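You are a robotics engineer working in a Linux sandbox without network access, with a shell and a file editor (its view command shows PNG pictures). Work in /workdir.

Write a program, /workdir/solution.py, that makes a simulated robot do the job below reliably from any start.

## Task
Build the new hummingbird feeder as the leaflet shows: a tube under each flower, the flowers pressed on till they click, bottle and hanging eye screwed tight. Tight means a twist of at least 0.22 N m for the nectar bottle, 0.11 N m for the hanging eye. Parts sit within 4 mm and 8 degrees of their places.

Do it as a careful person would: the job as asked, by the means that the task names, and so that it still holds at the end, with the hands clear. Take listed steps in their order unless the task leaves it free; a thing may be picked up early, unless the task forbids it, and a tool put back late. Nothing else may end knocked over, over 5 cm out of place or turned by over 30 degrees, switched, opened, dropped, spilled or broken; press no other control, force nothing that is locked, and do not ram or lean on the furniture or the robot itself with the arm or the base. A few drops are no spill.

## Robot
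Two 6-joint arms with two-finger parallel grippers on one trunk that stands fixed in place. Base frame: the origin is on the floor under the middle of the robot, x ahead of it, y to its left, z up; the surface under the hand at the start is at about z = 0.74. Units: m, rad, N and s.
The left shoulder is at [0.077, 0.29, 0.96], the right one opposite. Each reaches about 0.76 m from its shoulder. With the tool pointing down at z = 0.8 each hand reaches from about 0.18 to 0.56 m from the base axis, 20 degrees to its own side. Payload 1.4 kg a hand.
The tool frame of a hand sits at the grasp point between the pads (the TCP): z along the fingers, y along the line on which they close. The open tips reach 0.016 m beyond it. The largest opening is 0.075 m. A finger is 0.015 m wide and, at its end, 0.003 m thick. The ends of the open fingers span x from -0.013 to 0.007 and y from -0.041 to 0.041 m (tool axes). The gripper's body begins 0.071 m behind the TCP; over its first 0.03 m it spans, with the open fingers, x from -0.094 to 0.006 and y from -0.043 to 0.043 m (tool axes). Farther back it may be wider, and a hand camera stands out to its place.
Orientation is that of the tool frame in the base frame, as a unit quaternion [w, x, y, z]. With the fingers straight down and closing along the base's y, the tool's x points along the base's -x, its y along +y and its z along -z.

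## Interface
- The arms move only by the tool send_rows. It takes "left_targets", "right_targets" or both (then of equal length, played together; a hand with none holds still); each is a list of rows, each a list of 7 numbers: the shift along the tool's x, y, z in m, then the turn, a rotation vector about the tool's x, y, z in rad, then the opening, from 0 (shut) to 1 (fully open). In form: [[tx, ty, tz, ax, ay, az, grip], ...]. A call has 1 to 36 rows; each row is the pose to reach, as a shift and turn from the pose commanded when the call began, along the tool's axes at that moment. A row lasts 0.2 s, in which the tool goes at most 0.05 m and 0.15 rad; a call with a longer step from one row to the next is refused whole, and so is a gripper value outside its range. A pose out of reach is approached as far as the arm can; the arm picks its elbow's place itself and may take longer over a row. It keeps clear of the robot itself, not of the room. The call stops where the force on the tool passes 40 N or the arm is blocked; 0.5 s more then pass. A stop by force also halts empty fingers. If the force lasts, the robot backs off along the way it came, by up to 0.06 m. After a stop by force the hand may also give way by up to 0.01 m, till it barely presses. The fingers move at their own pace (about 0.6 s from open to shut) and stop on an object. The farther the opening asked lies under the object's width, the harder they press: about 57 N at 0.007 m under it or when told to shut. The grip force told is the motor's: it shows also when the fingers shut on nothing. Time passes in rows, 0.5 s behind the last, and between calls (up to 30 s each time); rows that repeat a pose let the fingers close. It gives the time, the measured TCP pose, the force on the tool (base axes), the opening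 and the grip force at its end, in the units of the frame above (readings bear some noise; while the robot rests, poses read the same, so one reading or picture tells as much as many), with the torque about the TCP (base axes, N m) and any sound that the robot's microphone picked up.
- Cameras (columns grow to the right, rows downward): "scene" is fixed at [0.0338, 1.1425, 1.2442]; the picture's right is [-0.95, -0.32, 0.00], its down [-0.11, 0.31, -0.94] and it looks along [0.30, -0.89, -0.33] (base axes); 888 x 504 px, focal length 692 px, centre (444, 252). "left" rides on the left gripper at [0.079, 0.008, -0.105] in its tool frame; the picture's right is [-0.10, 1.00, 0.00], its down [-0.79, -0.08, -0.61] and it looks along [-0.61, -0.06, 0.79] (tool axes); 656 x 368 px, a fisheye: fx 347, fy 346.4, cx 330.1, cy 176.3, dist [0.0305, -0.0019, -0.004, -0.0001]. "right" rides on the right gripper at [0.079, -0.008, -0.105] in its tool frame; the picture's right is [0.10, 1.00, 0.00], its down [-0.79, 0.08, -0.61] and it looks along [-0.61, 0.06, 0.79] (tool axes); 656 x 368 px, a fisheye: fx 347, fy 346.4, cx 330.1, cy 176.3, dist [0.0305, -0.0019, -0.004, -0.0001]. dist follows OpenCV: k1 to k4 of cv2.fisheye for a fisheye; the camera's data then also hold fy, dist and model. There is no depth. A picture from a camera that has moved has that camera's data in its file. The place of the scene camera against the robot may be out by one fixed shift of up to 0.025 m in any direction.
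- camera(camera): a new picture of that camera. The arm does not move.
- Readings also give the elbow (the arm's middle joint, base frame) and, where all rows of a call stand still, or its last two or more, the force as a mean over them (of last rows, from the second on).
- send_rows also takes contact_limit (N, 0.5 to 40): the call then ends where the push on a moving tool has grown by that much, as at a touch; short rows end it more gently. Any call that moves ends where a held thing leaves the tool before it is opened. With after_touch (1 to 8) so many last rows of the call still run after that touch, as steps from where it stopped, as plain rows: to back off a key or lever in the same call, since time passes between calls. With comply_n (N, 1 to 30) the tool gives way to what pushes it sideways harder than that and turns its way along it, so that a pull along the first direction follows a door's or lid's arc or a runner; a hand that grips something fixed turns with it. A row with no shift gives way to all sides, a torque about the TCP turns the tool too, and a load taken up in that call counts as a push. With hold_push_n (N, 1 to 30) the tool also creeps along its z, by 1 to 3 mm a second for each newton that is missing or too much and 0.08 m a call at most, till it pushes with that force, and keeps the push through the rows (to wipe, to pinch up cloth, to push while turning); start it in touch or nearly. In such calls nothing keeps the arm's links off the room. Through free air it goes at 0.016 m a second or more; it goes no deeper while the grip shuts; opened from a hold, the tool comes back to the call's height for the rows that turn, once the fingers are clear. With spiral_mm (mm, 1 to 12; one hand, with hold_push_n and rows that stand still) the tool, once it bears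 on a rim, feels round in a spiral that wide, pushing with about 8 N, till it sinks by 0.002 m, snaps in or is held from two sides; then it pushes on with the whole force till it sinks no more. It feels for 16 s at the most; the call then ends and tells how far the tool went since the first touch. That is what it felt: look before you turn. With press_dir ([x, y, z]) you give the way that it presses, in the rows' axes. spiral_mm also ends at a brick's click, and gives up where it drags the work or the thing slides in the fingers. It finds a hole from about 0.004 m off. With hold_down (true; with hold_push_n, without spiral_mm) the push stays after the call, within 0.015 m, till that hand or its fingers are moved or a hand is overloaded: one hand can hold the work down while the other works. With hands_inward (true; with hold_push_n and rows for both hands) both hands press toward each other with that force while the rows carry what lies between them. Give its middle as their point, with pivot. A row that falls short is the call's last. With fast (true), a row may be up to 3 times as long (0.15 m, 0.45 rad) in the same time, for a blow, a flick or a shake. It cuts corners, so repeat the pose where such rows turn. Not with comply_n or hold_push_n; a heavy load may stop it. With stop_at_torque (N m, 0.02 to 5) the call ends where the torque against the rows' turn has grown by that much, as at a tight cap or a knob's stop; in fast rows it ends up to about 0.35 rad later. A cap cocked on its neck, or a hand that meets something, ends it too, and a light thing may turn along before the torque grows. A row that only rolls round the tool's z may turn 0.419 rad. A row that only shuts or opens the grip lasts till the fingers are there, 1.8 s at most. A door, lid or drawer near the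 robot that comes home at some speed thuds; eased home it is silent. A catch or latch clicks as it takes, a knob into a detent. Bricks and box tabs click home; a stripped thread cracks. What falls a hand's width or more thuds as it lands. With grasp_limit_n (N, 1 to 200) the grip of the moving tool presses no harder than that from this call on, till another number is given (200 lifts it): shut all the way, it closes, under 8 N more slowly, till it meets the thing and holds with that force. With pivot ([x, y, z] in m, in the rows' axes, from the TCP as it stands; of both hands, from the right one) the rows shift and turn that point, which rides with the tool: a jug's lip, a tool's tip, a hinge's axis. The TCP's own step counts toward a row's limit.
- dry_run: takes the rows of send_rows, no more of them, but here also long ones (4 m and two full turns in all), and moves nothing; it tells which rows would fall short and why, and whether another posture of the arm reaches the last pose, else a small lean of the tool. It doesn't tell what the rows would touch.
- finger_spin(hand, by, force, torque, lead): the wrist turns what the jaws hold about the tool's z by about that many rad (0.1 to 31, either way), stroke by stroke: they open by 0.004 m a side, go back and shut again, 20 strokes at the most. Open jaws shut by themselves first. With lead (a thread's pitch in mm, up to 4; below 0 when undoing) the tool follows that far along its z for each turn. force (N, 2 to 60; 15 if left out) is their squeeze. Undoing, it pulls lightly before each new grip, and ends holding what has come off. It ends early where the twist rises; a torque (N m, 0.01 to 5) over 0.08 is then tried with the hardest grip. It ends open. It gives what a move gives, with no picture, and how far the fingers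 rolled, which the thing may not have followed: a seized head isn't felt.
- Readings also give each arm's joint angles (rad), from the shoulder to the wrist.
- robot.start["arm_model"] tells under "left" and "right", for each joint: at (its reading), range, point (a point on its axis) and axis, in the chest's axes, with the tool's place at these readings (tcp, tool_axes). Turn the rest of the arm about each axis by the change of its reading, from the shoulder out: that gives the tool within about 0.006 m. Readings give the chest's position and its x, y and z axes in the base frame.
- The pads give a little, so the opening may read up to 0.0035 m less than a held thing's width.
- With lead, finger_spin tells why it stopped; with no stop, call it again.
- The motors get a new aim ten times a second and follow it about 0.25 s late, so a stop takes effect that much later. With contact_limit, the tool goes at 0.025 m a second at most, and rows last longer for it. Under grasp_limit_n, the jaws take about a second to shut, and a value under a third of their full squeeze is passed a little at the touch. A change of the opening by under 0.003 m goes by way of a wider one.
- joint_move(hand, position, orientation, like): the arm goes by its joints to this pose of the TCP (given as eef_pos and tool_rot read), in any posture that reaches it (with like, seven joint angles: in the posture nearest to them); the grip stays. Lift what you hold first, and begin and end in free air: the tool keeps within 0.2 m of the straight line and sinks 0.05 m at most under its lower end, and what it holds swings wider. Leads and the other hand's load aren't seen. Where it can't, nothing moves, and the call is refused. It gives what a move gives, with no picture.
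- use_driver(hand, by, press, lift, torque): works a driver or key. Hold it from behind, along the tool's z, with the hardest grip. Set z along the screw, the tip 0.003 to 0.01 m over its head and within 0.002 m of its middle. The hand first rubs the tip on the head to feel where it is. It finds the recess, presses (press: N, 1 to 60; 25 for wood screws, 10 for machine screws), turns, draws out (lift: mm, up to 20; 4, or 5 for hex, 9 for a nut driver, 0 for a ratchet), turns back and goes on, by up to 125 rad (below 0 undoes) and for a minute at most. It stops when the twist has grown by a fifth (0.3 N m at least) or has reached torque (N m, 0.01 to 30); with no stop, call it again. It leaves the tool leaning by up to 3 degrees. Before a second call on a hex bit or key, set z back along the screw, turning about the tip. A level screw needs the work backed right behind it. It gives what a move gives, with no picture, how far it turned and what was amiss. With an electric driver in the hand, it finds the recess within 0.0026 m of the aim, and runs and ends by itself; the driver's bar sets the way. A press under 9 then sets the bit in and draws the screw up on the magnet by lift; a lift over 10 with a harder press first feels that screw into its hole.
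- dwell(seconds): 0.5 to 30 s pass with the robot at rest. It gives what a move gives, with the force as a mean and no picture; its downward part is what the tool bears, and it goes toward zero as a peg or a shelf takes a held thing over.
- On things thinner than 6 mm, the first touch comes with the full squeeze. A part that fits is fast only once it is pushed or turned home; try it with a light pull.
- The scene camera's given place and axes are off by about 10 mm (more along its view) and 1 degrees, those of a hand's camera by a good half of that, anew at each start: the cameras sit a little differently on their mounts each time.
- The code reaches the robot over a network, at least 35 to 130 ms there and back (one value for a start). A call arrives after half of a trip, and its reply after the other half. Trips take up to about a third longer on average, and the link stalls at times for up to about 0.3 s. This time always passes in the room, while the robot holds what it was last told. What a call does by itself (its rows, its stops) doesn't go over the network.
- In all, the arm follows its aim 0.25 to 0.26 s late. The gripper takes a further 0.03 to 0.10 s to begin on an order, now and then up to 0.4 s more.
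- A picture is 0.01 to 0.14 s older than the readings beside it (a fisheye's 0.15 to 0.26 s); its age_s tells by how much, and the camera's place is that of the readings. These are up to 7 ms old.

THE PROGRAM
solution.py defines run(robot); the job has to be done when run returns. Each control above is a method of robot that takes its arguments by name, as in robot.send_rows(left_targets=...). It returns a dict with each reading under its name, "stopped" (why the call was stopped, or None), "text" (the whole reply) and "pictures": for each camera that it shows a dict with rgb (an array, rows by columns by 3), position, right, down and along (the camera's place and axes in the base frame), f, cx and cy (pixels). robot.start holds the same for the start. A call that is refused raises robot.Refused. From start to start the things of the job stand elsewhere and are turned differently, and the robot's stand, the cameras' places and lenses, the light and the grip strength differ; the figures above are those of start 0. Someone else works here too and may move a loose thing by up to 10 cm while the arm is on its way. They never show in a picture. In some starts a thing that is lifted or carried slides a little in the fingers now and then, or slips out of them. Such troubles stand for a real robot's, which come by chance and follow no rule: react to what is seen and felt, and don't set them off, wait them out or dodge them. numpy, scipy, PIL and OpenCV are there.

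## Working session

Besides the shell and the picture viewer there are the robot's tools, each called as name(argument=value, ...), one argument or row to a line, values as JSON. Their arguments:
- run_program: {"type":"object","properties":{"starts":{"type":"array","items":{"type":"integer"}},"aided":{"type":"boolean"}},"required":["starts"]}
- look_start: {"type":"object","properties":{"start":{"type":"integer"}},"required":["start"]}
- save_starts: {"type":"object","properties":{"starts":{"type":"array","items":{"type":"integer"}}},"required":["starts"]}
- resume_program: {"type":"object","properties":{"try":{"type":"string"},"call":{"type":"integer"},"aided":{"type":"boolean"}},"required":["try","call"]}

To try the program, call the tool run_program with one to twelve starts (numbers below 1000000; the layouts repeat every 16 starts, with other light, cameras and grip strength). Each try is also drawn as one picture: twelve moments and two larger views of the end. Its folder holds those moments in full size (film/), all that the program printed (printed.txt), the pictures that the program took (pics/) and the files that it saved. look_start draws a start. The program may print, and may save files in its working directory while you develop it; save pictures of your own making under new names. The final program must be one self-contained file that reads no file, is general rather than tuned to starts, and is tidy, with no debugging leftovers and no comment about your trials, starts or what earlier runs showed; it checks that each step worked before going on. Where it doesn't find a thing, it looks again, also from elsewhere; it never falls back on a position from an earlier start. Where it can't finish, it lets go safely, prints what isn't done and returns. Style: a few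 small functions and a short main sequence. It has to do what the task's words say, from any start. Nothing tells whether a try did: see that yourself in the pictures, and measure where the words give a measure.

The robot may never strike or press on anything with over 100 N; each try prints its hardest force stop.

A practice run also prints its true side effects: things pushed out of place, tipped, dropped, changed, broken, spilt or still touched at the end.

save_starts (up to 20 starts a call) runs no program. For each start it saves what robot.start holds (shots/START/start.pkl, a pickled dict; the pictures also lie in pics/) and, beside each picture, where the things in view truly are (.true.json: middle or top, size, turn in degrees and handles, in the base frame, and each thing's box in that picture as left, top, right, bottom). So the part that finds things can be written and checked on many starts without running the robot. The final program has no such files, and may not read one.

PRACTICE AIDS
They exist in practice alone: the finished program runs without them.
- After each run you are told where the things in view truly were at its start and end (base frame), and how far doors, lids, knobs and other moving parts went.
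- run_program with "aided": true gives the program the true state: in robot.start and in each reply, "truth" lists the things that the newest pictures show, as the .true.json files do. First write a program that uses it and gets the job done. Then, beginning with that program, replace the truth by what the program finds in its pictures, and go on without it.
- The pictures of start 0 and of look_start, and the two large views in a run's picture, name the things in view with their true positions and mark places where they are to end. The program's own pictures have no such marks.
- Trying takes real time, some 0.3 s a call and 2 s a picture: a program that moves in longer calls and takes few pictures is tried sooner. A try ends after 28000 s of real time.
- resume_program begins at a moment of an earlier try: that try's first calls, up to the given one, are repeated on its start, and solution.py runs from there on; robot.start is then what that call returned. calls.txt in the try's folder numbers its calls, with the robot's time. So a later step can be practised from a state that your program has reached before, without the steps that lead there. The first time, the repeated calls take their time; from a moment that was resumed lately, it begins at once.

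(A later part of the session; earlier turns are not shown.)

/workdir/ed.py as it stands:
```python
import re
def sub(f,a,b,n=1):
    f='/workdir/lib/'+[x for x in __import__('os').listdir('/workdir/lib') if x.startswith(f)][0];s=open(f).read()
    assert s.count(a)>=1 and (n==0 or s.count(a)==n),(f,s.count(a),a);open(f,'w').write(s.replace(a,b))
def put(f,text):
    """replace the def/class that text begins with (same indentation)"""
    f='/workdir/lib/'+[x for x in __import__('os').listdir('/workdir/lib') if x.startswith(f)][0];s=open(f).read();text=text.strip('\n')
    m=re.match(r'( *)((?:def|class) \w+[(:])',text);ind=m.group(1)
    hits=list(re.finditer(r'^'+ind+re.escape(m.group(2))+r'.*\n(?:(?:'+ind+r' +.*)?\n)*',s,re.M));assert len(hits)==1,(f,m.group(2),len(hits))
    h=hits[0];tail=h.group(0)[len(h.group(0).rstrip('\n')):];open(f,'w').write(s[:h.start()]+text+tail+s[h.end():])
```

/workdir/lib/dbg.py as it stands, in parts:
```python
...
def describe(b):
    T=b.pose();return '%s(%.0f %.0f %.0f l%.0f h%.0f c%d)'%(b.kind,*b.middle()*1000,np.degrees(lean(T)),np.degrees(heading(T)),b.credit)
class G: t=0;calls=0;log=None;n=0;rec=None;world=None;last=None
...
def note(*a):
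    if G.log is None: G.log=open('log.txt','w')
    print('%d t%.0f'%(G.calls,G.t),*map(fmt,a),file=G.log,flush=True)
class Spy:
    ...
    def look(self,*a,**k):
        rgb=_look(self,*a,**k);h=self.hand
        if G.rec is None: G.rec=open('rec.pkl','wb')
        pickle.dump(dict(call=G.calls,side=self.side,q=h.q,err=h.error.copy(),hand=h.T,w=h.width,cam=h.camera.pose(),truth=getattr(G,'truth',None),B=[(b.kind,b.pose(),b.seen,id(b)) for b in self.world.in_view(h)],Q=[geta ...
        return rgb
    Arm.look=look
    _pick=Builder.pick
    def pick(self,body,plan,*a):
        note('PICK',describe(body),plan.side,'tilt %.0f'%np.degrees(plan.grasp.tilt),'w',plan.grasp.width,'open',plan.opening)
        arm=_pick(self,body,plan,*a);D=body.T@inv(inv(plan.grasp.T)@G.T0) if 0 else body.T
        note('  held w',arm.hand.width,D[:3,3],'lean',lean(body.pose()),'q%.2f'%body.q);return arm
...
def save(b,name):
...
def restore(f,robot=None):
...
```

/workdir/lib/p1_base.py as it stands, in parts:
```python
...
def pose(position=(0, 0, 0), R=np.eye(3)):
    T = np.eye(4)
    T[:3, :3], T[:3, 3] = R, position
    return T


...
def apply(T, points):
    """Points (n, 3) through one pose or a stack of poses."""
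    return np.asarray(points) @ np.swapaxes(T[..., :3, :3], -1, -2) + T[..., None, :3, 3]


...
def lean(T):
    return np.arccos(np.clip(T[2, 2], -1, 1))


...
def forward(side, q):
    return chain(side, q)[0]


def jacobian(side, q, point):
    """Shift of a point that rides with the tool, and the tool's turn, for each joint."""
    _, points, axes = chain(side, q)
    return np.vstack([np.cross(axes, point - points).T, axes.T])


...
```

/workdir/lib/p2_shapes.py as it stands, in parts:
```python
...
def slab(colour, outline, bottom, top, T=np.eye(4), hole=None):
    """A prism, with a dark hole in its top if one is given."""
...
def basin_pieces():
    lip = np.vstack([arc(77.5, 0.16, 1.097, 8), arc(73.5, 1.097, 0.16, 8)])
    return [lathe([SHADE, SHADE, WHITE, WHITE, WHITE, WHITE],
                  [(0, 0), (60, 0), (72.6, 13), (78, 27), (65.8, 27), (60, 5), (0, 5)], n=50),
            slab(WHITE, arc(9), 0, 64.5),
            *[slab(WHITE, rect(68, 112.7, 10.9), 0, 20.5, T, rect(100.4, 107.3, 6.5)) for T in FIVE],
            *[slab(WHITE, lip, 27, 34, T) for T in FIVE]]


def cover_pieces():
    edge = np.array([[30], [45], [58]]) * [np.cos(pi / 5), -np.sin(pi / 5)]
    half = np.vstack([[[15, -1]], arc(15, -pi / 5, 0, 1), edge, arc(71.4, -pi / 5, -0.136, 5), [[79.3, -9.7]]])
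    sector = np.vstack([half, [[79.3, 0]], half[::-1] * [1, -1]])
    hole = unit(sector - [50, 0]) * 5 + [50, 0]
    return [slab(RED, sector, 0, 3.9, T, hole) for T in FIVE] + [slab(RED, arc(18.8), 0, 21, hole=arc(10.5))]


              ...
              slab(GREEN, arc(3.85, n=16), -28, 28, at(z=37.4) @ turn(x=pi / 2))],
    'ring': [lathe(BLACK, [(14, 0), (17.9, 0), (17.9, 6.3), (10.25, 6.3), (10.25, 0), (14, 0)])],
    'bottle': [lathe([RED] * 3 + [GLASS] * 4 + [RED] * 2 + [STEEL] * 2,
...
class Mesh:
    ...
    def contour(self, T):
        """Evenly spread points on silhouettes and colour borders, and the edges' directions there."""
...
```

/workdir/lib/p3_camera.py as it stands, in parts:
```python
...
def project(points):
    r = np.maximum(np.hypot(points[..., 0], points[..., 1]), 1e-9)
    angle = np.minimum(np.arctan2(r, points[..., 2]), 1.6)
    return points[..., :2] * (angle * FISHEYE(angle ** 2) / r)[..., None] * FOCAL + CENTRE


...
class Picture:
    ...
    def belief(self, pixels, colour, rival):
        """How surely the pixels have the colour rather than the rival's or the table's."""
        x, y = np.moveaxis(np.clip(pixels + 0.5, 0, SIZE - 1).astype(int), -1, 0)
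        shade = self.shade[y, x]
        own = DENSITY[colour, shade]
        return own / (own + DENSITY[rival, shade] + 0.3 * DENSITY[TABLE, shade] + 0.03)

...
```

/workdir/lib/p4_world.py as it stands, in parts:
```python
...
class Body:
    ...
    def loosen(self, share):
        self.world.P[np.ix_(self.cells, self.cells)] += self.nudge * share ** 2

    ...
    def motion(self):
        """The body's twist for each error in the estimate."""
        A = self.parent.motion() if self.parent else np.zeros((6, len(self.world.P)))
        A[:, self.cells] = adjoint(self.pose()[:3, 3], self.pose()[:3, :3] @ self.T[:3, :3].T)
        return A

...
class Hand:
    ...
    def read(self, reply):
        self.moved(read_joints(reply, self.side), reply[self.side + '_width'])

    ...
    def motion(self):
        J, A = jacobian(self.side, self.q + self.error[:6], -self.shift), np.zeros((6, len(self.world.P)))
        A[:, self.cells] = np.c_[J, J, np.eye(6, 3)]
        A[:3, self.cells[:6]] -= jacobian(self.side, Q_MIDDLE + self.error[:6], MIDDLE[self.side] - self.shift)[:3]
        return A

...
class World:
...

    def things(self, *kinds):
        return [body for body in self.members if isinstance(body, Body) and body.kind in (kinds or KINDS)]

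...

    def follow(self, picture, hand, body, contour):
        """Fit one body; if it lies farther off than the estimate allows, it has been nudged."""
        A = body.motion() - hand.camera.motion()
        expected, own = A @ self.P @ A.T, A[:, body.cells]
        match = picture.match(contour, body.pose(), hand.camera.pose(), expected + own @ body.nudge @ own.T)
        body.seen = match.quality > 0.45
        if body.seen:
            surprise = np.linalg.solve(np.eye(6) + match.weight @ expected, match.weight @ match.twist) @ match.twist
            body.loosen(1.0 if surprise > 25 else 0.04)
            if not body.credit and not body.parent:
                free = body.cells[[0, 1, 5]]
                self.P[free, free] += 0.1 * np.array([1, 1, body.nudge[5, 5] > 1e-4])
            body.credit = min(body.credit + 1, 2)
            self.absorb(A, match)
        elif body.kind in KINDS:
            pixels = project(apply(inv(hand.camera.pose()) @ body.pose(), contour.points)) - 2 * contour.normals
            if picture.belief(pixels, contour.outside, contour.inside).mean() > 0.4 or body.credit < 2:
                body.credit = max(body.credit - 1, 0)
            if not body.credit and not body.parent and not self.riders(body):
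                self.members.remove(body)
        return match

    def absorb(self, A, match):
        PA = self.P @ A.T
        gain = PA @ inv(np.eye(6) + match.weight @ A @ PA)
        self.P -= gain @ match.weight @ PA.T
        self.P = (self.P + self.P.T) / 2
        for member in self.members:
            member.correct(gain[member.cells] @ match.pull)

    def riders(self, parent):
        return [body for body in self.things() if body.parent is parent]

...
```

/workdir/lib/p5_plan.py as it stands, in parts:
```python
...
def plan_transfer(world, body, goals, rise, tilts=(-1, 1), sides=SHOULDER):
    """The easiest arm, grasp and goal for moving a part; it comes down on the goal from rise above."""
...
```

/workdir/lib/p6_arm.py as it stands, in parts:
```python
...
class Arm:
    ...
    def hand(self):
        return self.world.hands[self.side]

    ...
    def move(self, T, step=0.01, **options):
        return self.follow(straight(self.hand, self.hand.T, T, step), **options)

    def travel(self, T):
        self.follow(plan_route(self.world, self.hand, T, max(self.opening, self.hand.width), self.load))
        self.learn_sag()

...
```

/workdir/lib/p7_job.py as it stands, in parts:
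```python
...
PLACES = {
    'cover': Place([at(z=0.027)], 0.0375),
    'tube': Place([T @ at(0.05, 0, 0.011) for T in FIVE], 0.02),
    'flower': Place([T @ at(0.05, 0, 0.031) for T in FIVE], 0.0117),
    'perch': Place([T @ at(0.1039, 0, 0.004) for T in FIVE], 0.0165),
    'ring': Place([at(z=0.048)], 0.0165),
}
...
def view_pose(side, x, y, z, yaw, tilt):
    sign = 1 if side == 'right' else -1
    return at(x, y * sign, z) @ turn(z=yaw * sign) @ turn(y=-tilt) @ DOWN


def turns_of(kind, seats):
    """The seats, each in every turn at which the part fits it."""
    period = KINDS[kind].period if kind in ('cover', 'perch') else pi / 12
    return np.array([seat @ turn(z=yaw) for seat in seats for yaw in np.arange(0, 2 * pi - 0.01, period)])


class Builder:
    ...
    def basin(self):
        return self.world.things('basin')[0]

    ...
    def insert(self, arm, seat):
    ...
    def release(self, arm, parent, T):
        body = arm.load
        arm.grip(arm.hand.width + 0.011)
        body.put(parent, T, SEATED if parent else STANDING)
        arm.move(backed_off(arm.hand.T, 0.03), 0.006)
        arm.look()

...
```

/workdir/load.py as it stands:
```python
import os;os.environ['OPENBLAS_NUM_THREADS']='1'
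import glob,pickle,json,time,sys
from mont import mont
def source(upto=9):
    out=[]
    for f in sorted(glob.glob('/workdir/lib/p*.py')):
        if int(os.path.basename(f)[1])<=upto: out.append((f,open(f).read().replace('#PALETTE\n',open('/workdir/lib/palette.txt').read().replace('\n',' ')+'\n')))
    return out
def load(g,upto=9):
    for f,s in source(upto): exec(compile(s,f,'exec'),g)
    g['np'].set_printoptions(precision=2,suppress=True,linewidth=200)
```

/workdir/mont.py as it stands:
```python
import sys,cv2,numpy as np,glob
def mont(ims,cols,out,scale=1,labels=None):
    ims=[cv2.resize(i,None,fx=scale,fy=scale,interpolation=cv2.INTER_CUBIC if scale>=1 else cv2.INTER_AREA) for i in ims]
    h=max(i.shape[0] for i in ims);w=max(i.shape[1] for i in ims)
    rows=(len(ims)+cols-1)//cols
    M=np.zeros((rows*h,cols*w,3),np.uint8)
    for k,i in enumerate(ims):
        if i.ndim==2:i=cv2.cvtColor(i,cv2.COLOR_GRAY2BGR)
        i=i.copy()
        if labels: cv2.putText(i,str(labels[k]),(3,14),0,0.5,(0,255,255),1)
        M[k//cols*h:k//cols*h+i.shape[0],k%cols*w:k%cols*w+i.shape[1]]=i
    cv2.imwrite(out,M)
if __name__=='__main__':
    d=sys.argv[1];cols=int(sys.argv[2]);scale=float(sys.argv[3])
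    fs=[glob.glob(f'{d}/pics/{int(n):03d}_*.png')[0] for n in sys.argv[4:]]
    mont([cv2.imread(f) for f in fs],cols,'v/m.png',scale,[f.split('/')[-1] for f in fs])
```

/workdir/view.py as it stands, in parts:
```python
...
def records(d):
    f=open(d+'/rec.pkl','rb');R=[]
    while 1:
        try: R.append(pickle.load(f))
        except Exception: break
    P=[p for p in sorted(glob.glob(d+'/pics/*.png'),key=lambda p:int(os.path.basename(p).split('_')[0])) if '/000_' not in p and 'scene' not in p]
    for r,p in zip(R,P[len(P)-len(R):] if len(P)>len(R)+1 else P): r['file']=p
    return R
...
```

View /workdir/v/m.png

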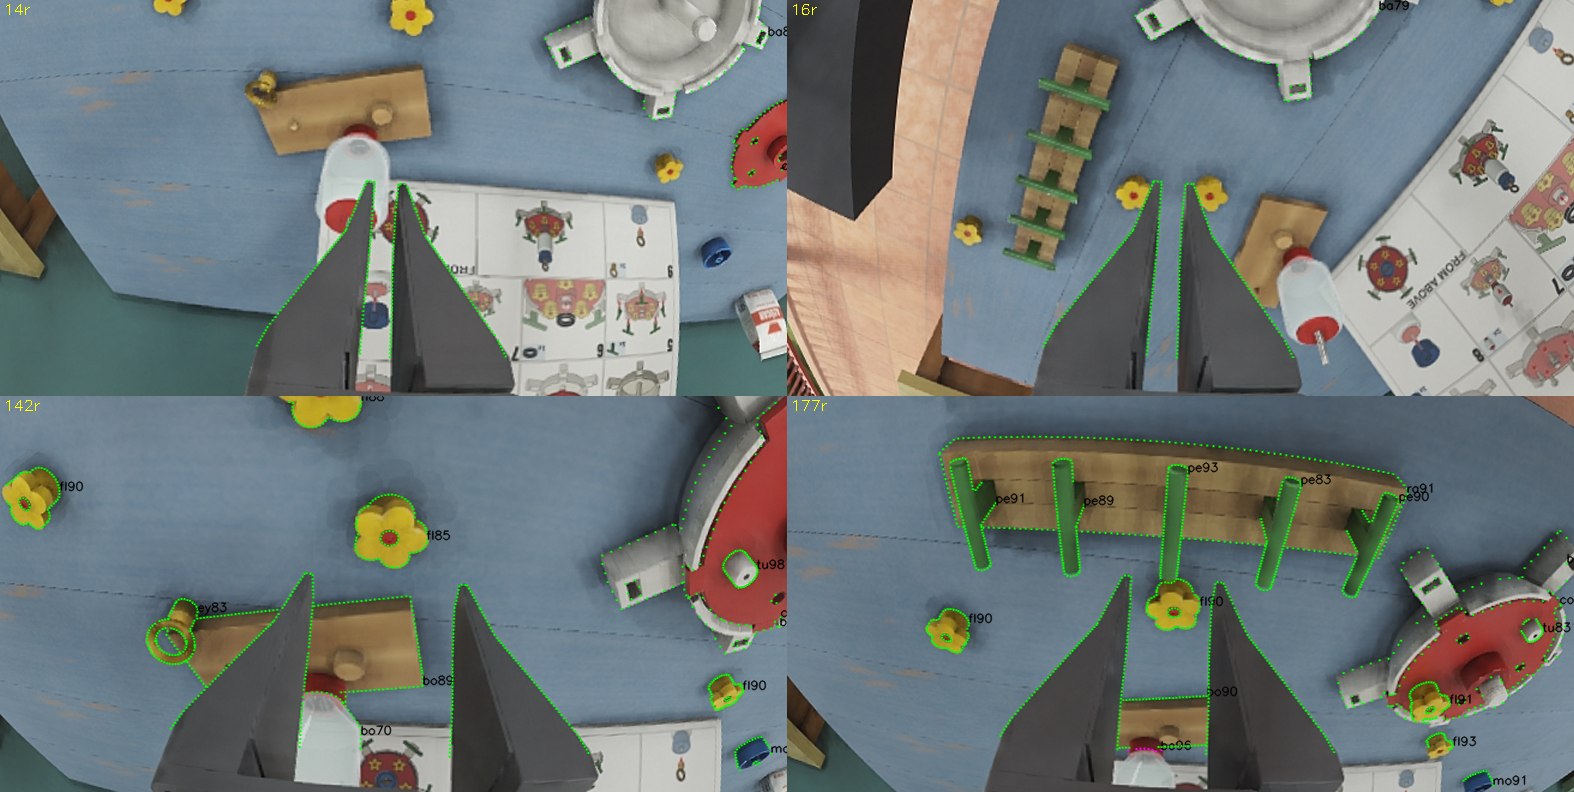

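```bash
cd /workdir && python3 - <<'E'
from ed import *
sub('dbg',"    _pick=Builder.pick\n","""    _send=Arm.send
    def send(self,*a,**k):
        o=_send(self,*a,**k);s=self.side
        with open('moves.pkl','ab') as f: pickle.dump((G.calls,s,self.command,self.hand.q,np.r_[o[s+'_wrist_force'],o[s+'_ft_torque']],self.sag.copy(),sys._getframe(1).f_code.co_name,np.array(a[0])),f)
        return o
    Arm.send=send
    _pick=Builder.pick
""")
sub('p2','(72.6, 13), (78, 27), (65.8, 27)','(72.6, 13), (78, 28), (65.8, 28)')
sub('p2','slab(WHITE, lip, 27, 34, T)','slab(WHITE, lip, 28, 34, T)')
sub('p2','arc(9), 0, 64.5','arc(9), 0, 65')
sub('p2','slab(RED, sector, 0, 3.9, T, hole) for T in FIVE] + [slab(RED, arc(18.8), 0, 21,','slab(RED, sector, 0, 3, T, hole) for T in FIVE] + [slab(RED, arc(18.8), 0, 22,')
sub('p2','(17.9, 6.3), (10.25, 6.3)','(17.9, 6.8), (10.25, 6.8)')
sub('p7',"Place([at(z=0.027)], 0.0375)","Place([at(z=0.028)], 0.037)")
sub('p7',"at(0.1039, 0, 0.004) for T in FIVE], 0.0165)","at(0.1039, 0, 0.006) for T in FIVE], 0.0145)")
sub('p7',"Place([at(z=0.048)], 0.0165),","Place([at(z=0.05)], 0.015),\n    'bottle': Place([at(z=0.057)], 0.008),")
E
cat > solution.py <<'E'
import sys;sys.path.insert(0,'/workdir')
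from load import *
load(globals());exec(open('/workdir/lib/dbg.py').read())
def run(robot):
    b=restore('010*/state_*ring.pkl',Spy(robot));w=b.world
    body=w.things('bottle')[0];w.P[body.cells[2],body.cells[2]]+=0.008**2;body.nudge[2,2]=0.005**2
    arm=b.use('right')
    for v in (VIEWS[3],VIEWS[2]): arm.travel(view_pose('right',*v));arm.look();note(describe(body))
    seats=turns_of('bottle',PLACES['bottle'].seats)
    plan=plan_transfer(w,body,b.basin.pose()@seats,0.03);arm=b.pick(body,plan);seat=seats[plan.goal];save(b,'picked')
    mouth=at(z=0.008)@seat
    arm.travel(b.basin.pose()@at(z=0.02)@mouth@inv(body.T));b.aim(arm,mouth,0.005,rough=True);b.aim(arm,mouth,0.002)
    def rel(): return (inv(b.basin.pose())@body.pose())[:3,3]
    for z in (-0.002,-0.006,-0.012):
        arm.move(b.basin.pose()@at(z=z)@mouth@inv(body.T),0.003);note('down',rel());arm.look();note('  seen',rel(),lean(body.pose()),body.seen)
    save(b,'on')
    b.release(arm,b.basin,inv(b.basin.pose())@body.pose());note('released',rel(),lean(body.pose()),body.seen);save(b,'released')
E
```

```text
(no output)
```

resume_program(
  try="010_start21",
  call=285,
  aided=true,
)

```text
start 21: the program crashed; ended at 401 s after 7 calls; force stops 0; side effects: none; picture: runs/011_start21/film.png
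truly, at the start (base frame, m): feeder basin middle [0.39, -0.134, 0.773], turned 2.0 degrees; feeder cover middle [0.507, 0.114, 0.751], turned -106.0 degrees; feed tube middle [0.377, 0.067, 0.756], turned 147.0 degrees; feeder perch middle [0.301, -0.296, 0.765], turned -87.0 degrees; feed tube middle [0.453, 0.289, 0.756], turned 145.0 degrees; feeder perch middle [0.303, -0.342, 0.765], turned -87.0 degrees; feed tube middle [0.248, -0.075, 0.756], turned -11.0 degrees; feeder perch middle [0.306, -0.388, 0.765], turned -87.0 degrees; feed tube middle [0.369, 0.175, 0.756], turned -111.0 degrees; feeder perch middle [0.309, -0.434, 0.765], turned -87.0 degrees; feed tube middle [0.272, 0.184, 0.756], turned 70.0 degrees; feeder perch middle [0.311, -0.48, 0.765], turned -87.0 degrees; seal ring middle [0.335, 0.35, 0.743], turned -24.0 degrees; ant moat middle [0.705, 0.155, 0.753], turned 146.0 degrees; feeder flower middle [0.381, -0.378, 0.75], turned -74.0 degrees; feeder flower middle [0.561, -0.048, 0.75], turned -130.0 degrees
truly, at the end (base frame, m): feeder basin middle [0.39, -0.134, 0.773], turned 2.0 degrees; feeder cover middle [0.393, -0.145, 0.779], turned -142.0 degrees; feeder perch middle [0.301, -0.296, 0.765], turned -87.0 degrees; feed tube middle [0.453, 0.289, 0.756], turned 145.0 degrees; feeder perch middle [0.304, -0.342, 0.765], turned -87.0 degrees; feed tube middle [0.248, -0.075, 0.756], turned -11.0 degrees; feeder perch middle [0.454, -0.224, 0.767], turned -52.0 degrees; feed tube middle [0.342, -0.128, 0.767], turned -165.0 degrees; feeder perch middle [0.309, -0.434, 0.765], turned -87.0 degrees; feed tube middle [0.272, 0.184, 0.756], turned 70.0 degrees; feeder perch middle [0.311, -0.48, 0.765], turned -87.0 degrees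; seal ring middle [0.389, -0.141, 0.793], turned -94.0 degrees; ant moat middle [0.705, 0.155, 0.753], turned 146.0 degrees; feeder flower middle [0.381, -0.378, 0.75], turned -74.0 degrees; feeder flower middle [0.561, -0.048, 0.75], turned -130.0 degrees; feeder flower middle [0.237, -0.503, 0.75], turned -60.0 degrees
Traceback (most recent call last):
  File "solution.py", line 10, in run
    plan=plan_transfer(w,body,b.basin.pose()@seats,0.03);arm=b.pick(body,plan);seat=seats[plan.goal];save(b,'picked')
                                                             ~~~~~~^^^^^^^^^^^
  File "<string>", line 51, in pick
  File "/workdir/lib/p7_job.py", line 73, in pick
    raise Mishap(f'the {body.kind} is not where it was')
<run_path>.Mishap: the bottle is not where it was
```

```bash
cd /workdir; cat runs/011*/log.txt; cat runs/011*/calls.txt | tail -8; ls runs/011*/pics; python3 view.py 011 2 1.2 -- 287 289 292 r292
cat > kp.py <<'E'
from load import *
load(globals(),1)
def moves(d):
    f=open(sorted(glob.glob(f'runs/{d}*'))[0]+'/moves.pkl','rb');R=[]
    while 1:
        try: R.append(pickle.load(f))
        except Exception: return R
if __name__=='__main__':
    E=[];T=[]
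    for d in sys.argv[1:]:
        for c,s,cmd,q,ft,*_ in moves(d):
            E.append(cmd-q);T.append(jacobian(s,q,forward(s,q)[:3,3]).T@ft)
    E,T=np.array(E),np.array(T)
    for j in range(6): p=np.polyfit(E[:,j],T[:,j],1);print(j+1,p,np.std(T[:,j]-np.polyval(p,E[:,j])).round(3),E[:,j].std().round(4))
E
python3 kp.py 011
```

```text
288 t391 bottle(580 -399 809 l0 h-3 c2)
290 t396 bottle(580 -399 809 l0 h-3 c2)
290 t396 PICK bottle(580 -399 809 l0 h-3 c2) right tilt 21 w 56.0 open 75.0
285 379.7 s camera
286 386.7 s send_rows
287 391.0 s send_rows
288 391.1 s camera
289 395.8 s send_rows
290 395.9 s camera
291 400.8 s send_rows
292 400.9 s camera
322_left.json
322_left.png
326_right.json
326_right.png
328_right.json
328_right.png
330_right.json
330_right.png
1 [46.16 -0.07] 0.083 0.0019
2 [-0.37  0.13] 0.149 0.0091
3 [4.78 0.19] 0.229 0.0079
4 [-20.55   0.15] 0.205 0.0081
5 [ 2.42 -0.01] 0.04 0.0044
6 [-2.55  0.02] 0.011 0.0022
```

View /workdir/v/m.png

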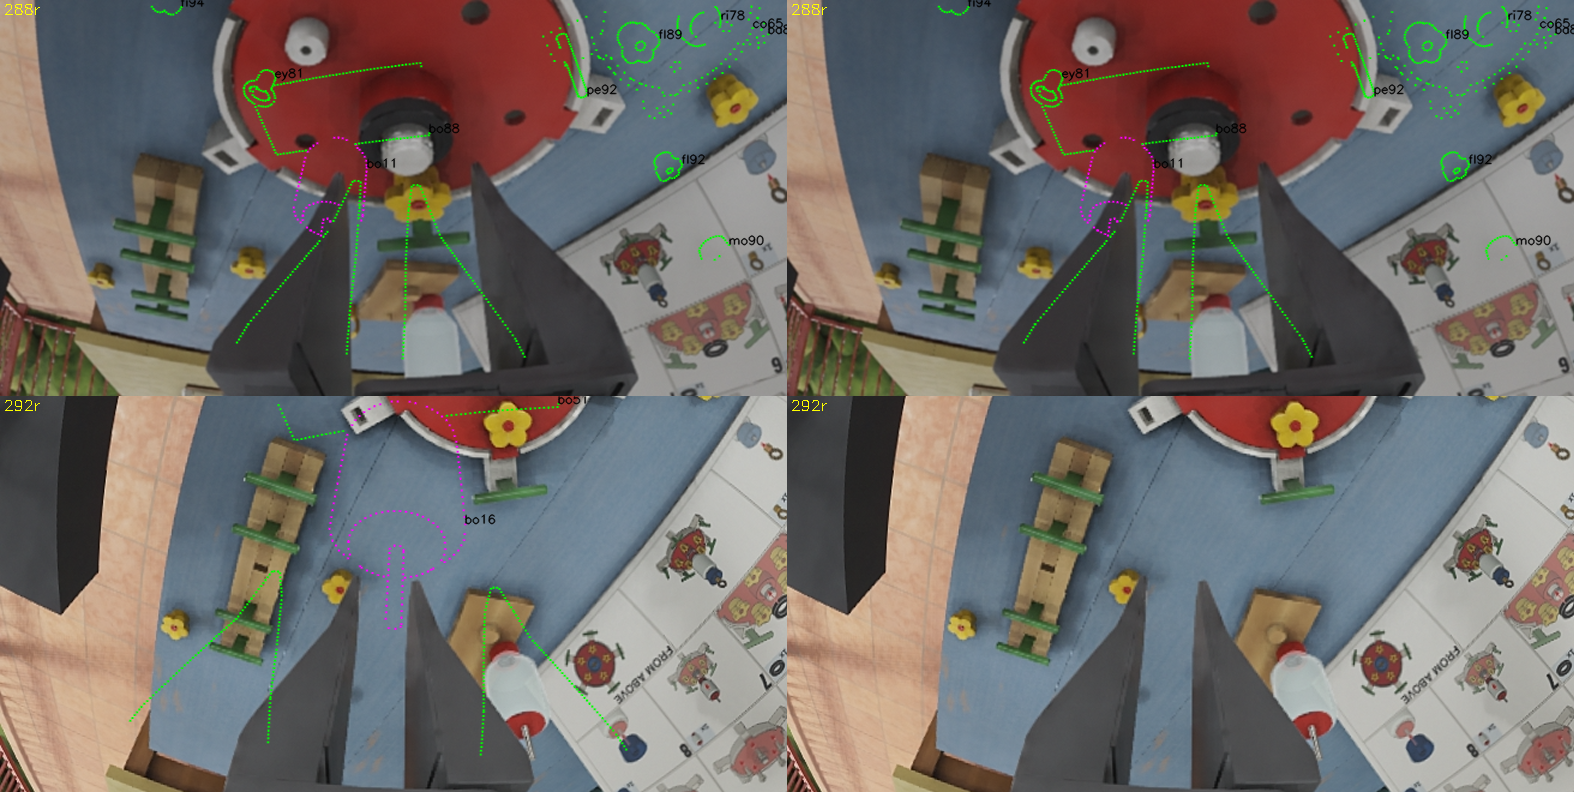

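```bash
cd /workdir && sed -i 's/P\[len(P)-len(R):\] if len(P)>len(R)+1 else P/P[len(P)-len(R):] if not glob.glob(d+"\/pics\/000_*") else P/' view.py; python3 view.py 011 3 1.3 200 0 600 360 -- 287 289 292 r287 r289 r292
```

```text
(no output)
```

View /workdir/v/m.png

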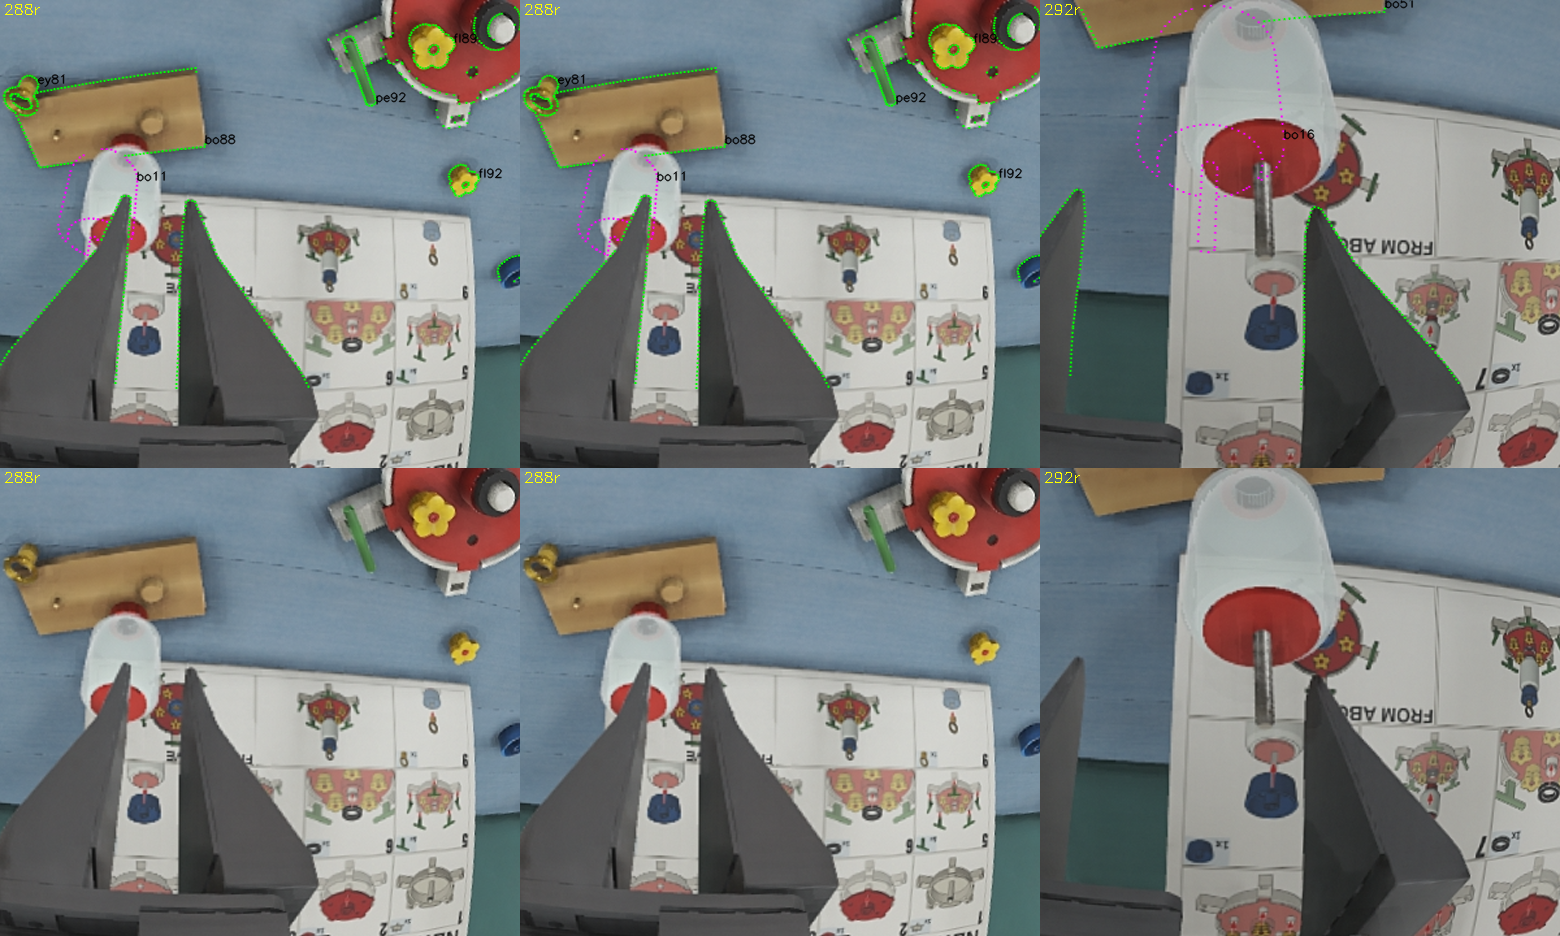

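```bash
cd /workdir && python3 - <<'E'
from ed import *
put('p4','''
    def follow(self, picture, hand, body, contour):
        """Fit one body; if it clearly lies farther off than the estimate allows, it has been nudged."""
        A = body.motion() - hand.camera.motion()
        expected, own = A @ self.P @ A.T, A[:, body.cells]
        match = picture.match(contour, body.pose(), hand.camera.pose(), expected + own @ body.nudge @ own.T)
        nudged = np.linalg.solve(np.eye(6) + match.weight @ expected, match.weight @ match.twist) @ match.twist > 25
        body.seen = match.quality > (0.58 if nudged else 0.45)
        if body.seen:
            body.loosen(1.0 if nudged else 0.04)
            if not body.credit and not body.parent:
                free = body.cells[[0, 1, 2, 5]]
                self.P[free, free] += [0.1, 0.1, 1e-4 * (body.kind in ('bottle', 'eye')), 0.1 * (body.nudge[5, 5] > 1e-4)]
            body.credit = min(body.credit + 1, 2)
            self.absorb(A, match)
        elif body.kind in KINDS:
            pixels = project(apply(inv(hand.camera.pose()) @ body.pose(), contour.points)) - 2 * contour.normals
            if picture.belief(pixels, contour.outside, contour.inside).mean() > 0.3 or body.credit < 2:
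                body.credit = max(body.credit - 1, 0)
            if not body.credit and not body.parent and not self.riders(body):
                self.forget(body)
        return match
''')
sub('p4','''    def things(self''','''    def forget(self, body):
        self.members = [member for member in self.members if member is not body]

    def things(self''')
s=open('solution.py').read()
s=s.replace("body=w.things('bottle')[0];w.P[body.cells[2],body.cells[2]]+=0.008**2;body.nudge[2,2]=0.005**2","w.forget(w.things('bottle')[0])")
s=s.replace("arm.look();note(describe(body))","arm.look(['bottle']);body=w.things('bottle')[0];note(describe(body))")
open('solution.py','w').write(s)
E
```

```text
(no output)
```

resume_program(
  try="010_start21",
  call=285,
  aided=true,
)

```text
start 21: the program crashed; ended at 391 s after 3 calls; force stops 0; side effects: none; picture: runs/012_start21/film.png
truly, at the start (base frame, m): feeder basin middle [0.39, -0.134, 0.773], turned 2.0 degrees; feeder cover middle [0.507, 0.114, 0.751], turned -106.0 degrees; feed tube middle [0.377, 0.067, 0.756], turned 147.0 degrees; feeder perch middle [0.301, -0.296, 0.765], turned -87.0 degrees; feed tube middle [0.453, 0.289, 0.756], turned 145.0 degrees; feeder perch middle [0.303, -0.342, 0.765], turned -87.0 degrees; feed tube middle [0.248, -0.075, 0.756], turned -11.0 degrees; feeder perch middle [0.306, -0.388, 0.765], turned -87.0 degrees; feed tube middle [0.369, 0.175, 0.756], turned -111.0 degrees; feeder perch middle [0.309, -0.434, 0.765], turned -87.0 degrees; feed tube middle [0.272, 0.184, 0.756], turned 70.0 degrees; feeder perch middle [0.311, -0.48, 0.765], turned -87.0 degrees; seal ring middle [0.335, 0.35, 0.743], turned -24.0 degrees; ant moat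 middle [0.705, 0.155, 0.753], turned 146.0 degrees; feeder flower middle [0.381, -0.378, 0.75], turned -74.0 degrees; feeder flower middle [0.561, -0.048, 0.75], turned -130.0 degrees
truly, at the end (base frame, m): feeder basin middle [0.39, -0.134, 0.773], turned 2.0 degrees; feeder cover middle [0.393, -0.145, 0.779], turned -142.0 degrees; feeder perch middle [0.301, -0.296, 0.765], turned -87.0 degrees; feed tube middle [0.453, 0.289, 0.756], turned 145.0 degrees; feeder perch middle [0.304, -0.342, 0.765], turned -87.0 degrees; feed tube middle [0.248, -0.075, 0.756], turned -11.0 degrees; feeder perch middle [0.454, -0.224, 0.767], turned -52.0 degrees; feed tube middle [0.342, -0.128, 0.767], turned -165.0 degrees; feeder perch middle [0.309, -0.434, 0.765], turned -87.0 degrees; feed tube middle [0.272, 0.184, 0.756], turned 70.0 degrees; feeder perch middle [0.311, -0.48, 0.765], turned -87.0 degrees; seal ring middle [0.389, -0.141, 0.793], turned -94.0 degrees; ant moat middle [0.705, 0.155, 0.753], turned 146.0 degrees; feeder flower middle [0.381, -0.378, 0.75], turned -74.0 degrees; feeder flower middle [0.561, -0.048, 0.75], turned -130.0 degrees; feeder flower middle [0.237, -0.503, 0.75], turned -60.0 degrees
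Traceback (most recent call last):
  File "solution.py", line 8, in run
    for v in (VIEWS[3],VIEWS[2]): arm.travel(view_pose('right',*v));arm.look(['bottle']);body=w.things('bottle')[0];note(describe(body))
                                                                                              ~~~~~~~~~~~~~~~~~~^^^
IndexError: list index out of range
```

```bash
cd /workdir && cat fake.py; python3 - <<'E'
s=open('solution.py').read()
s=s.replace("for v in (VIEWS[3],VIEWS[2]): arm.travel(view_pose('right',*v));arm.look(['bottle']);body=w.things('bottle')[0];note(describe(body))","""arm.opening=0.008
    for v in (VIEWS[2],VIEWS[3],VIEWS[1]): arm.travel(view_pose('right',*v));arm.look(['bottle']);note(*map(describe,w.things('bottle')))
    body=w.things('bottle')[0]""")
open('solution.py','w').write(s)
E
```

```text
# crude offline smoke test: kinematic robot, stored picture
from load import *
load(globals());exec(open('lib/dbg.py').read())
L=pickle.load(open('runs/007_start21/log.pkl','rb'));w=World(L[0]['o'])
for l in L: h=w.hands[l['side']];h.read(l['o']);w.observe(h,l['cam']['rgb'],KINDS)
basin=w.things('basin')[0]
for kind in PLACES:
    for b in w.things(kind):
        t=time.time();p=plan_transfer(w,b,basin.pose()@at(z=.004)@turns_of(kind,PLACES[kind].seats),0.04);t1=time.time()
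        r=p and plan_route(w,w.hands[p.side],backed_off(p.grasp.T,.045),p.opening,None)
        print(describe(b),p and (p.side,round(p.grasp.tilt,2),p.opening,len(r)),'%.2f %.2f'%(t1-t,time.time()-t1))
```

resume_program(
  try="010_start21",
  call=285,
  aided=true,
)

```text
start 21: the program ran to its end; ended at 442 s after 41 calls; force stops 0; side effects: none; picture: runs/013_start21/film.png
truly, at the start (base frame, m): feeder basin middle [0.39, -0.134, 0.773], turned 2.0 degrees; feeder cover middle [0.507, 0.114, 0.751], turned -106.0 degrees; feed tube middle [0.377, 0.067, 0.756], turned 147.0 degrees; feeder perch middle [0.301, -0.296, 0.765], turned -87.0 degrees; feed tube middle [0.453, 0.289, 0.756], turned 145.0 degrees; feeder perch middle [0.303, -0.342, 0.765], turned -87.0 degrees; feed tube middle [0.248, -0.075, 0.756], turned -11.0 degrees; feeder perch middle [0.306, -0.388, 0.765], turned -87.0 degrees; feed tube middle [0.369, 0.175, 0.756], turned -111.0 degrees; feeder perch middle [0.309, -0.434, 0.765], turned -87.0 degrees; feed tube middle [0.272, 0.184, 0.756], turned 70.0 degrees; feeder perch middle [0.311, -0.48, 0.765], turned -87.0 degrees; seal ring middle [0.335, 0.35, 0.743], turned -24.0 degrees; ant moat middle [0.705, 0.155, 0.753], turned 146.0 degrees; feeder flower middle [0.381, -0.378, 0.75], turned -74.0 degrees; feeder flower middle [0.561, -0.048, 0.75], turned -130.0 degrees
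truly, at the end (base frame, m): feeder basin middle [0.39, -0.134, 0.773], turned 2.0 degrees; feeder cover middle [0.393, -0.145, 0.779], turned -142.0 degrees; feeder perch middle [0.301, -0.296, 0.765], turned -87.0 degrees; feed tube middle [0.453, 0.289, 0.756], turned 145.0 degrees; feeder perch middle [0.304, -0.342, 0.765], turned -87.0 degrees; feed tube middle [0.248, -0.075, 0.756], turned -11.0 degrees; feeder perch middle [0.454, -0.224, 0.767], turned -52.0 degrees; feed tube middle [0.342, -0.128, 0.767], turned -165.0 degrees; feeder perch middle [0.309, -0.434, 0.765], turned -87.0 degrees; feed tube middle [0.272, 0.184, 0.756], turned 70.0 degrees; feeder perch middle [0.311, -0.48, 0.765], turned -87.0 degrees; seal ring middle [0.389, -0.141, 0.793], turned -94.0 degrees; ant moat middle [0.705, 0.155, 0.753], turned 146.0 degrees; feeder flower middle [0.381, -0.378, 0.75], turned -74.0 degrees; feeder flower middle [0.561, -0.048, 0.75], turned -130.0 degrees; feeder flower middle [0.237, -0.503, 0.75], turned -60.0 degrees
```

```bash
cd /workdir; cat runs/013*/log.txt; python3 kp.py 011 013; python3 view.py 013 4 1.1 160 0 500 300 -- 292-330
```

```text
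288 t393 bottle(569 -383 815 l0 h1 c1)
290 t398 bottle(567 -381 817 l0 h1 c2)
292 t403 bottle(567 -381 817 l0 h1 c2)
292 t403 PICK bottle(567 -381 817 l0 h1 c2) right tilt 21 w 56.0 open 75.0
307 t421   held w 54.4 [26.2 -0.1 81.5] lean 17.2 q0.74
318 t435 down [0.5 0.1 63.2]
319 t435   seen [0.6 0.1 63.2] 3.8 True
320 t437 down [-0.2 0.0 60.6]
321 t437   seen [0.3 0.0 60.6] 10.1 True
322 t439 down [0.2 -0.2 60.4]
323 t439   seen [0.6 0.1 60.4] 13.8 True
326 t442 released [0.2 -0.0 60.9] 14.5 True
1 [-19.97  -0.  ] 0.222 0.0022
2 [-33.14   0.05] 0.469 0.0079
3 [-7.48  0.07] 0.528 0.0052
4 [-17.11   0.08] 0.387 0.0062
5 [ 6.46 -0.  ] 0.088 0.0029
6 [-8.23  0.  ] 0.035 0.0022
```

View /workdir/v/m.png

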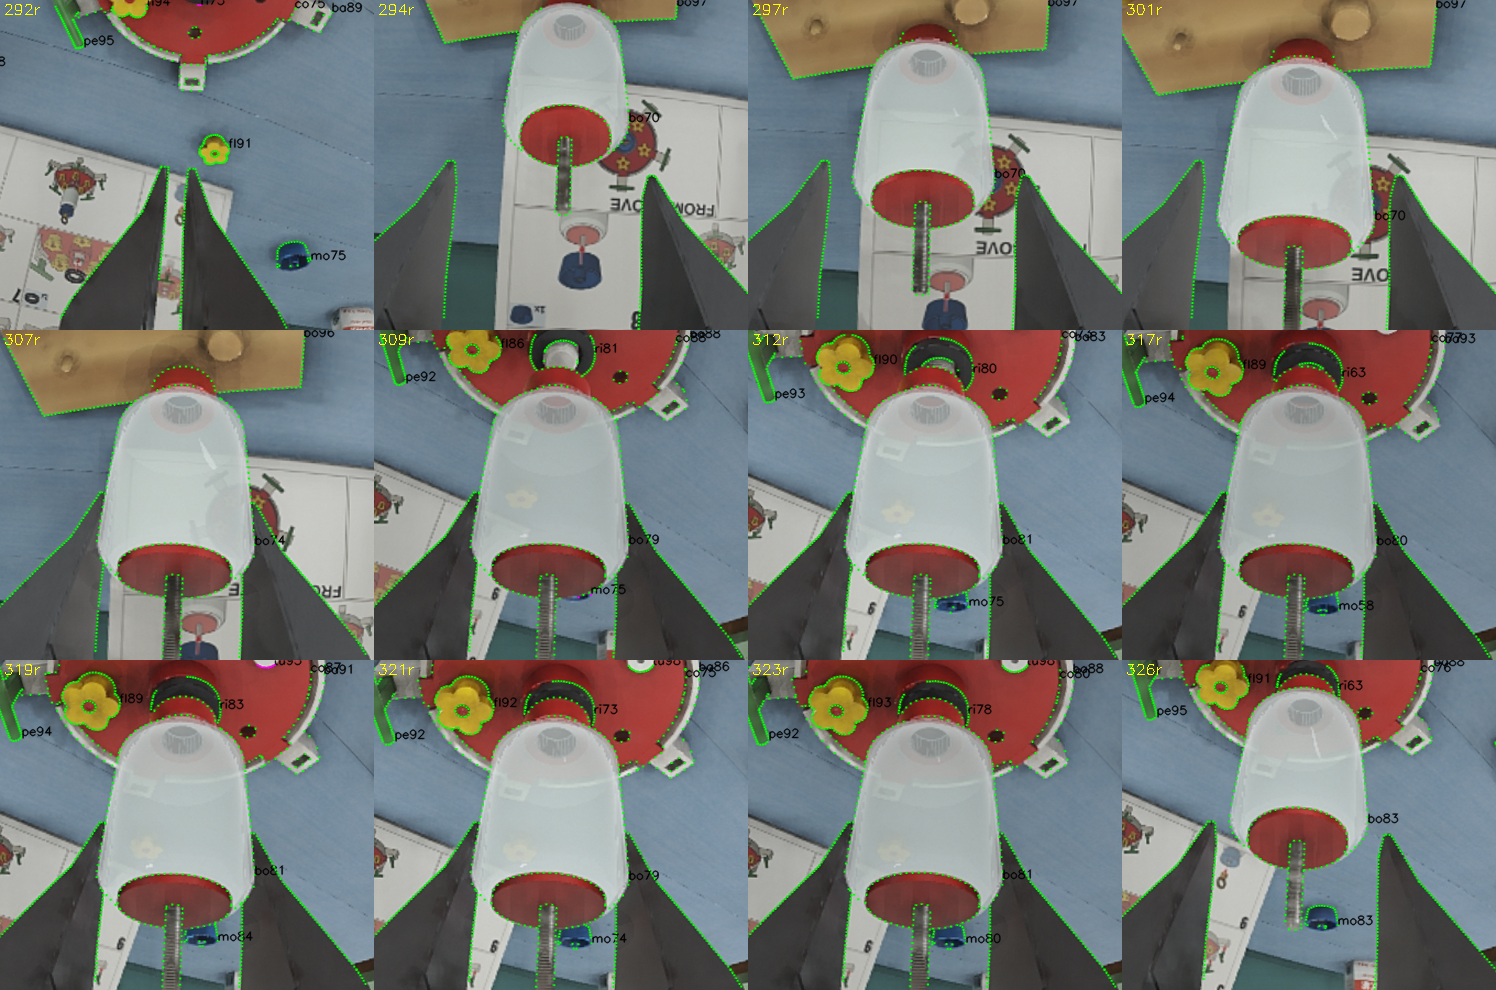

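```bash
cd /workdir && python3 - <<'E'
from kp import *
p=None
for c,s,cmd,q,ft,sag,n,_ in moves('013')[1:]:
    print(c,n[:4],'dq',(np.zeros(6) if p is None else (q-p)*1000).round().astype(int),'lag',((cmd-q)*1000).round().astype(int),'tau',jacobian(s,q,forward(s,q)[:3,3]).T@ft,'Fz %.1f Tz %.2f'%(ft[2],ft[5]));p=q
E
```

```text
287 foll dq [0 0 0 0 0 0] lag [  1  -5 -13  14   5  -6] tau [-0.33 -0.01 -0.42 -0.41  0.11  0.08] Fz -0.1 Tz -0.02
289 foll dq [ -205   214  -352   -61   -32 -1410] lag [ -4  -5 -10  12   1  -2] tau [-0.04 -0.13 -0.53 -0.47 -0.    0.02] Fz 0.3 Tz -0.03
291 foll dq [ 554   65 -108   47   60  255] lag [ -6   2 -16   3  -5  -8] tau [ 0.58  0.74  1.19  0.76 -0.23  0.11] Fz -2.0 Tz -0.07
293 foll dq [-571  337 -220 -305  -90 -269] lag [ 5 18 -2  0  0 -1] tau [ 0.08 -1.01 -1.1  -0.63 -0.04  0.03] Fz 1.8 Tz -0.03
295 foll dq [  4  43  42 -76  -5   5] lag [ 5  5 -3  3  4 -2] tau [ 0.01 -0.34 -0.02  0.18 -0.02  0.04] Fz 0.9 Tz -0.03
296 flic dq [ -1   0  -1  10 -12   0] lag [ 1  3 -6 -1  2  0] tau [-0.33  0.02  0.36  0.38  0.1  -0.03] Fz 0.3 Tz 0.01
298 foll dq [  5  37  15 -66  15   0] lag [ 2  0  2  2  2 -1] tau [ 0.34  0.35  0.91  0.79 -0.11  0.05] Fz 0.1 Tz -0.01
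299 flic dq [-1 -1  2 15 -5  0] lag [ 1  4 -6 -4  2  0] tau [-0.38 -0.19 -0.04  0.07  0.13 -0.03] Fz 0.5 Tz 0.00
300 flic dq [ 0 -1  2 -5 -2  0] lag [ 0  3 -6  0  1  0] tau [ 0.31  0.44  0.23  0.01 -0.08  0.03] Fz -0.9 Tz -0.01
302 flic dq [ 1  0  0 -4  6  0] lag [-1  2 -5  0 -2  0] tau [ 0.06 -0.68 -0.49 -0.14 -0.02 -0.01] Fz 1.3 Tz 0.01
303 flic dq [ 0  2 -4  2  0  0] lag [ 0  1 -1 -2  0  0] tau [ 0.32  0.28  0.71  0.63 -0.06  0.01] Fz 0.1 Tz 0.01
304 grip dq [1 0 0 0 0 0] lag [ 0  1 -1 -2  0  0] tau [-0.01  0.21  0.76  0.71  0.    0.03] Fz 0.3 Tz -0.02
305 grip dq [ 0  0 -1  1  1  0] lag [ 0  0  0 -3 -1  0] tau [-0.21  0.87  1.13  0.76  0.1  -0.05] Fz -1.0 Tz 0.03
306 foll dq [  1   5 -72  93  -1   1] lag [ -1 -19  -1  -5   2  -1] tau [-0.11  0.12 -0.34 -0.44  0.01  0.02] Fz -0.6 Tz -0.02
308 foll dq [ 571 -663  820 -164  -11  -26] lag [ 3 -9  8 -6  5  5] tau [ 0.05  0.3  -0.02 -0.23 -0.05 -0.  ] Fz -1.1 Tz 0.01
310 foll dq [  3  27  47 -55   9   8] lag [ 2 -8 -6 -3  0 -2] tau [-0.21  0.41  0.52  0.19  0.06  0.01] Fz -1.1 Tz -0.02
311 foll dq [ 0 -9  0 -7  0 -1] lag [ 1 -2 -6  4  0 -1] tau [-0.37  0.33  0.   -0.21  0.15 -0.03] Fz -1.2 Tz -0.02
313 foll dq [ 2 -1  9 -4 -1  0] lag [ 2 -3 -1 -3  2  0] tau [-0.12  0.1  -0.72 -0.64  0.04  0.04] Fz -0.7 Tz -0.06
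314 flic dq [ 0  0 -1 -5  0  0] lag [ 0 -2 -2  4 -1  0] tau [-0.06  0.19 -0.18 -0.25  0.05 -0.  ] Fz -0.7 Tz -0.01
315 flic dq [ 0  0  0  5 -1  0] lag [ 0 -3 -3 -1  0  0] tau [-0.03  0.06 -0.05 -0.07  0.05 -0.01] Fz -0.2 Tz 0.00
316 flic dq [-1  0  0  0 -2  0] lag [ 1 -2 -3  0  1  0] tau [ 0.14  0.24  0.18  0.01 -0.1  -0.  ] Fz -0.7 Tz 0.03
318 foll dq [  2  -1  18 -23   4   4] lag [-1 -2 -3  2  0 -2] tau [ 0.06  0.26  0.22  0.05 -0.03  0.  ] Fz -0.7 Tz 0.01
320 foll dq [ 0  2  7 -8  0 -2] lag [ 0  0  1 -7  2 -1] tau [-0.1  -0.84 -0.21 -0.17  0.09 -0.05] Fz 1.0 Tz -0.03
322 foll dq [0 1 0 0 1 0] lag [  2  16   3 -16   4  -1] tau [ 0.19 -1.96 -0.76  0.3  -0.15  0.07] Fz 5.6 Tz -0.04
324 grip dq [ 0 -1  1 -7  0  0] lag [  2  16   2 -10   4  -1] tau [-0.43 -0.45  0.12  0.4   0.2  -0.08] Fz 1.8 Tz 0.04
325 foll dq [ -4 -53 -53 106  -1  -5] lag [ 0 -2 -6  0  1  2] tau [-0.1   0.32  0.47  0.2   0.02 -0.  ] Fz -0.9 Tz 0.00
```

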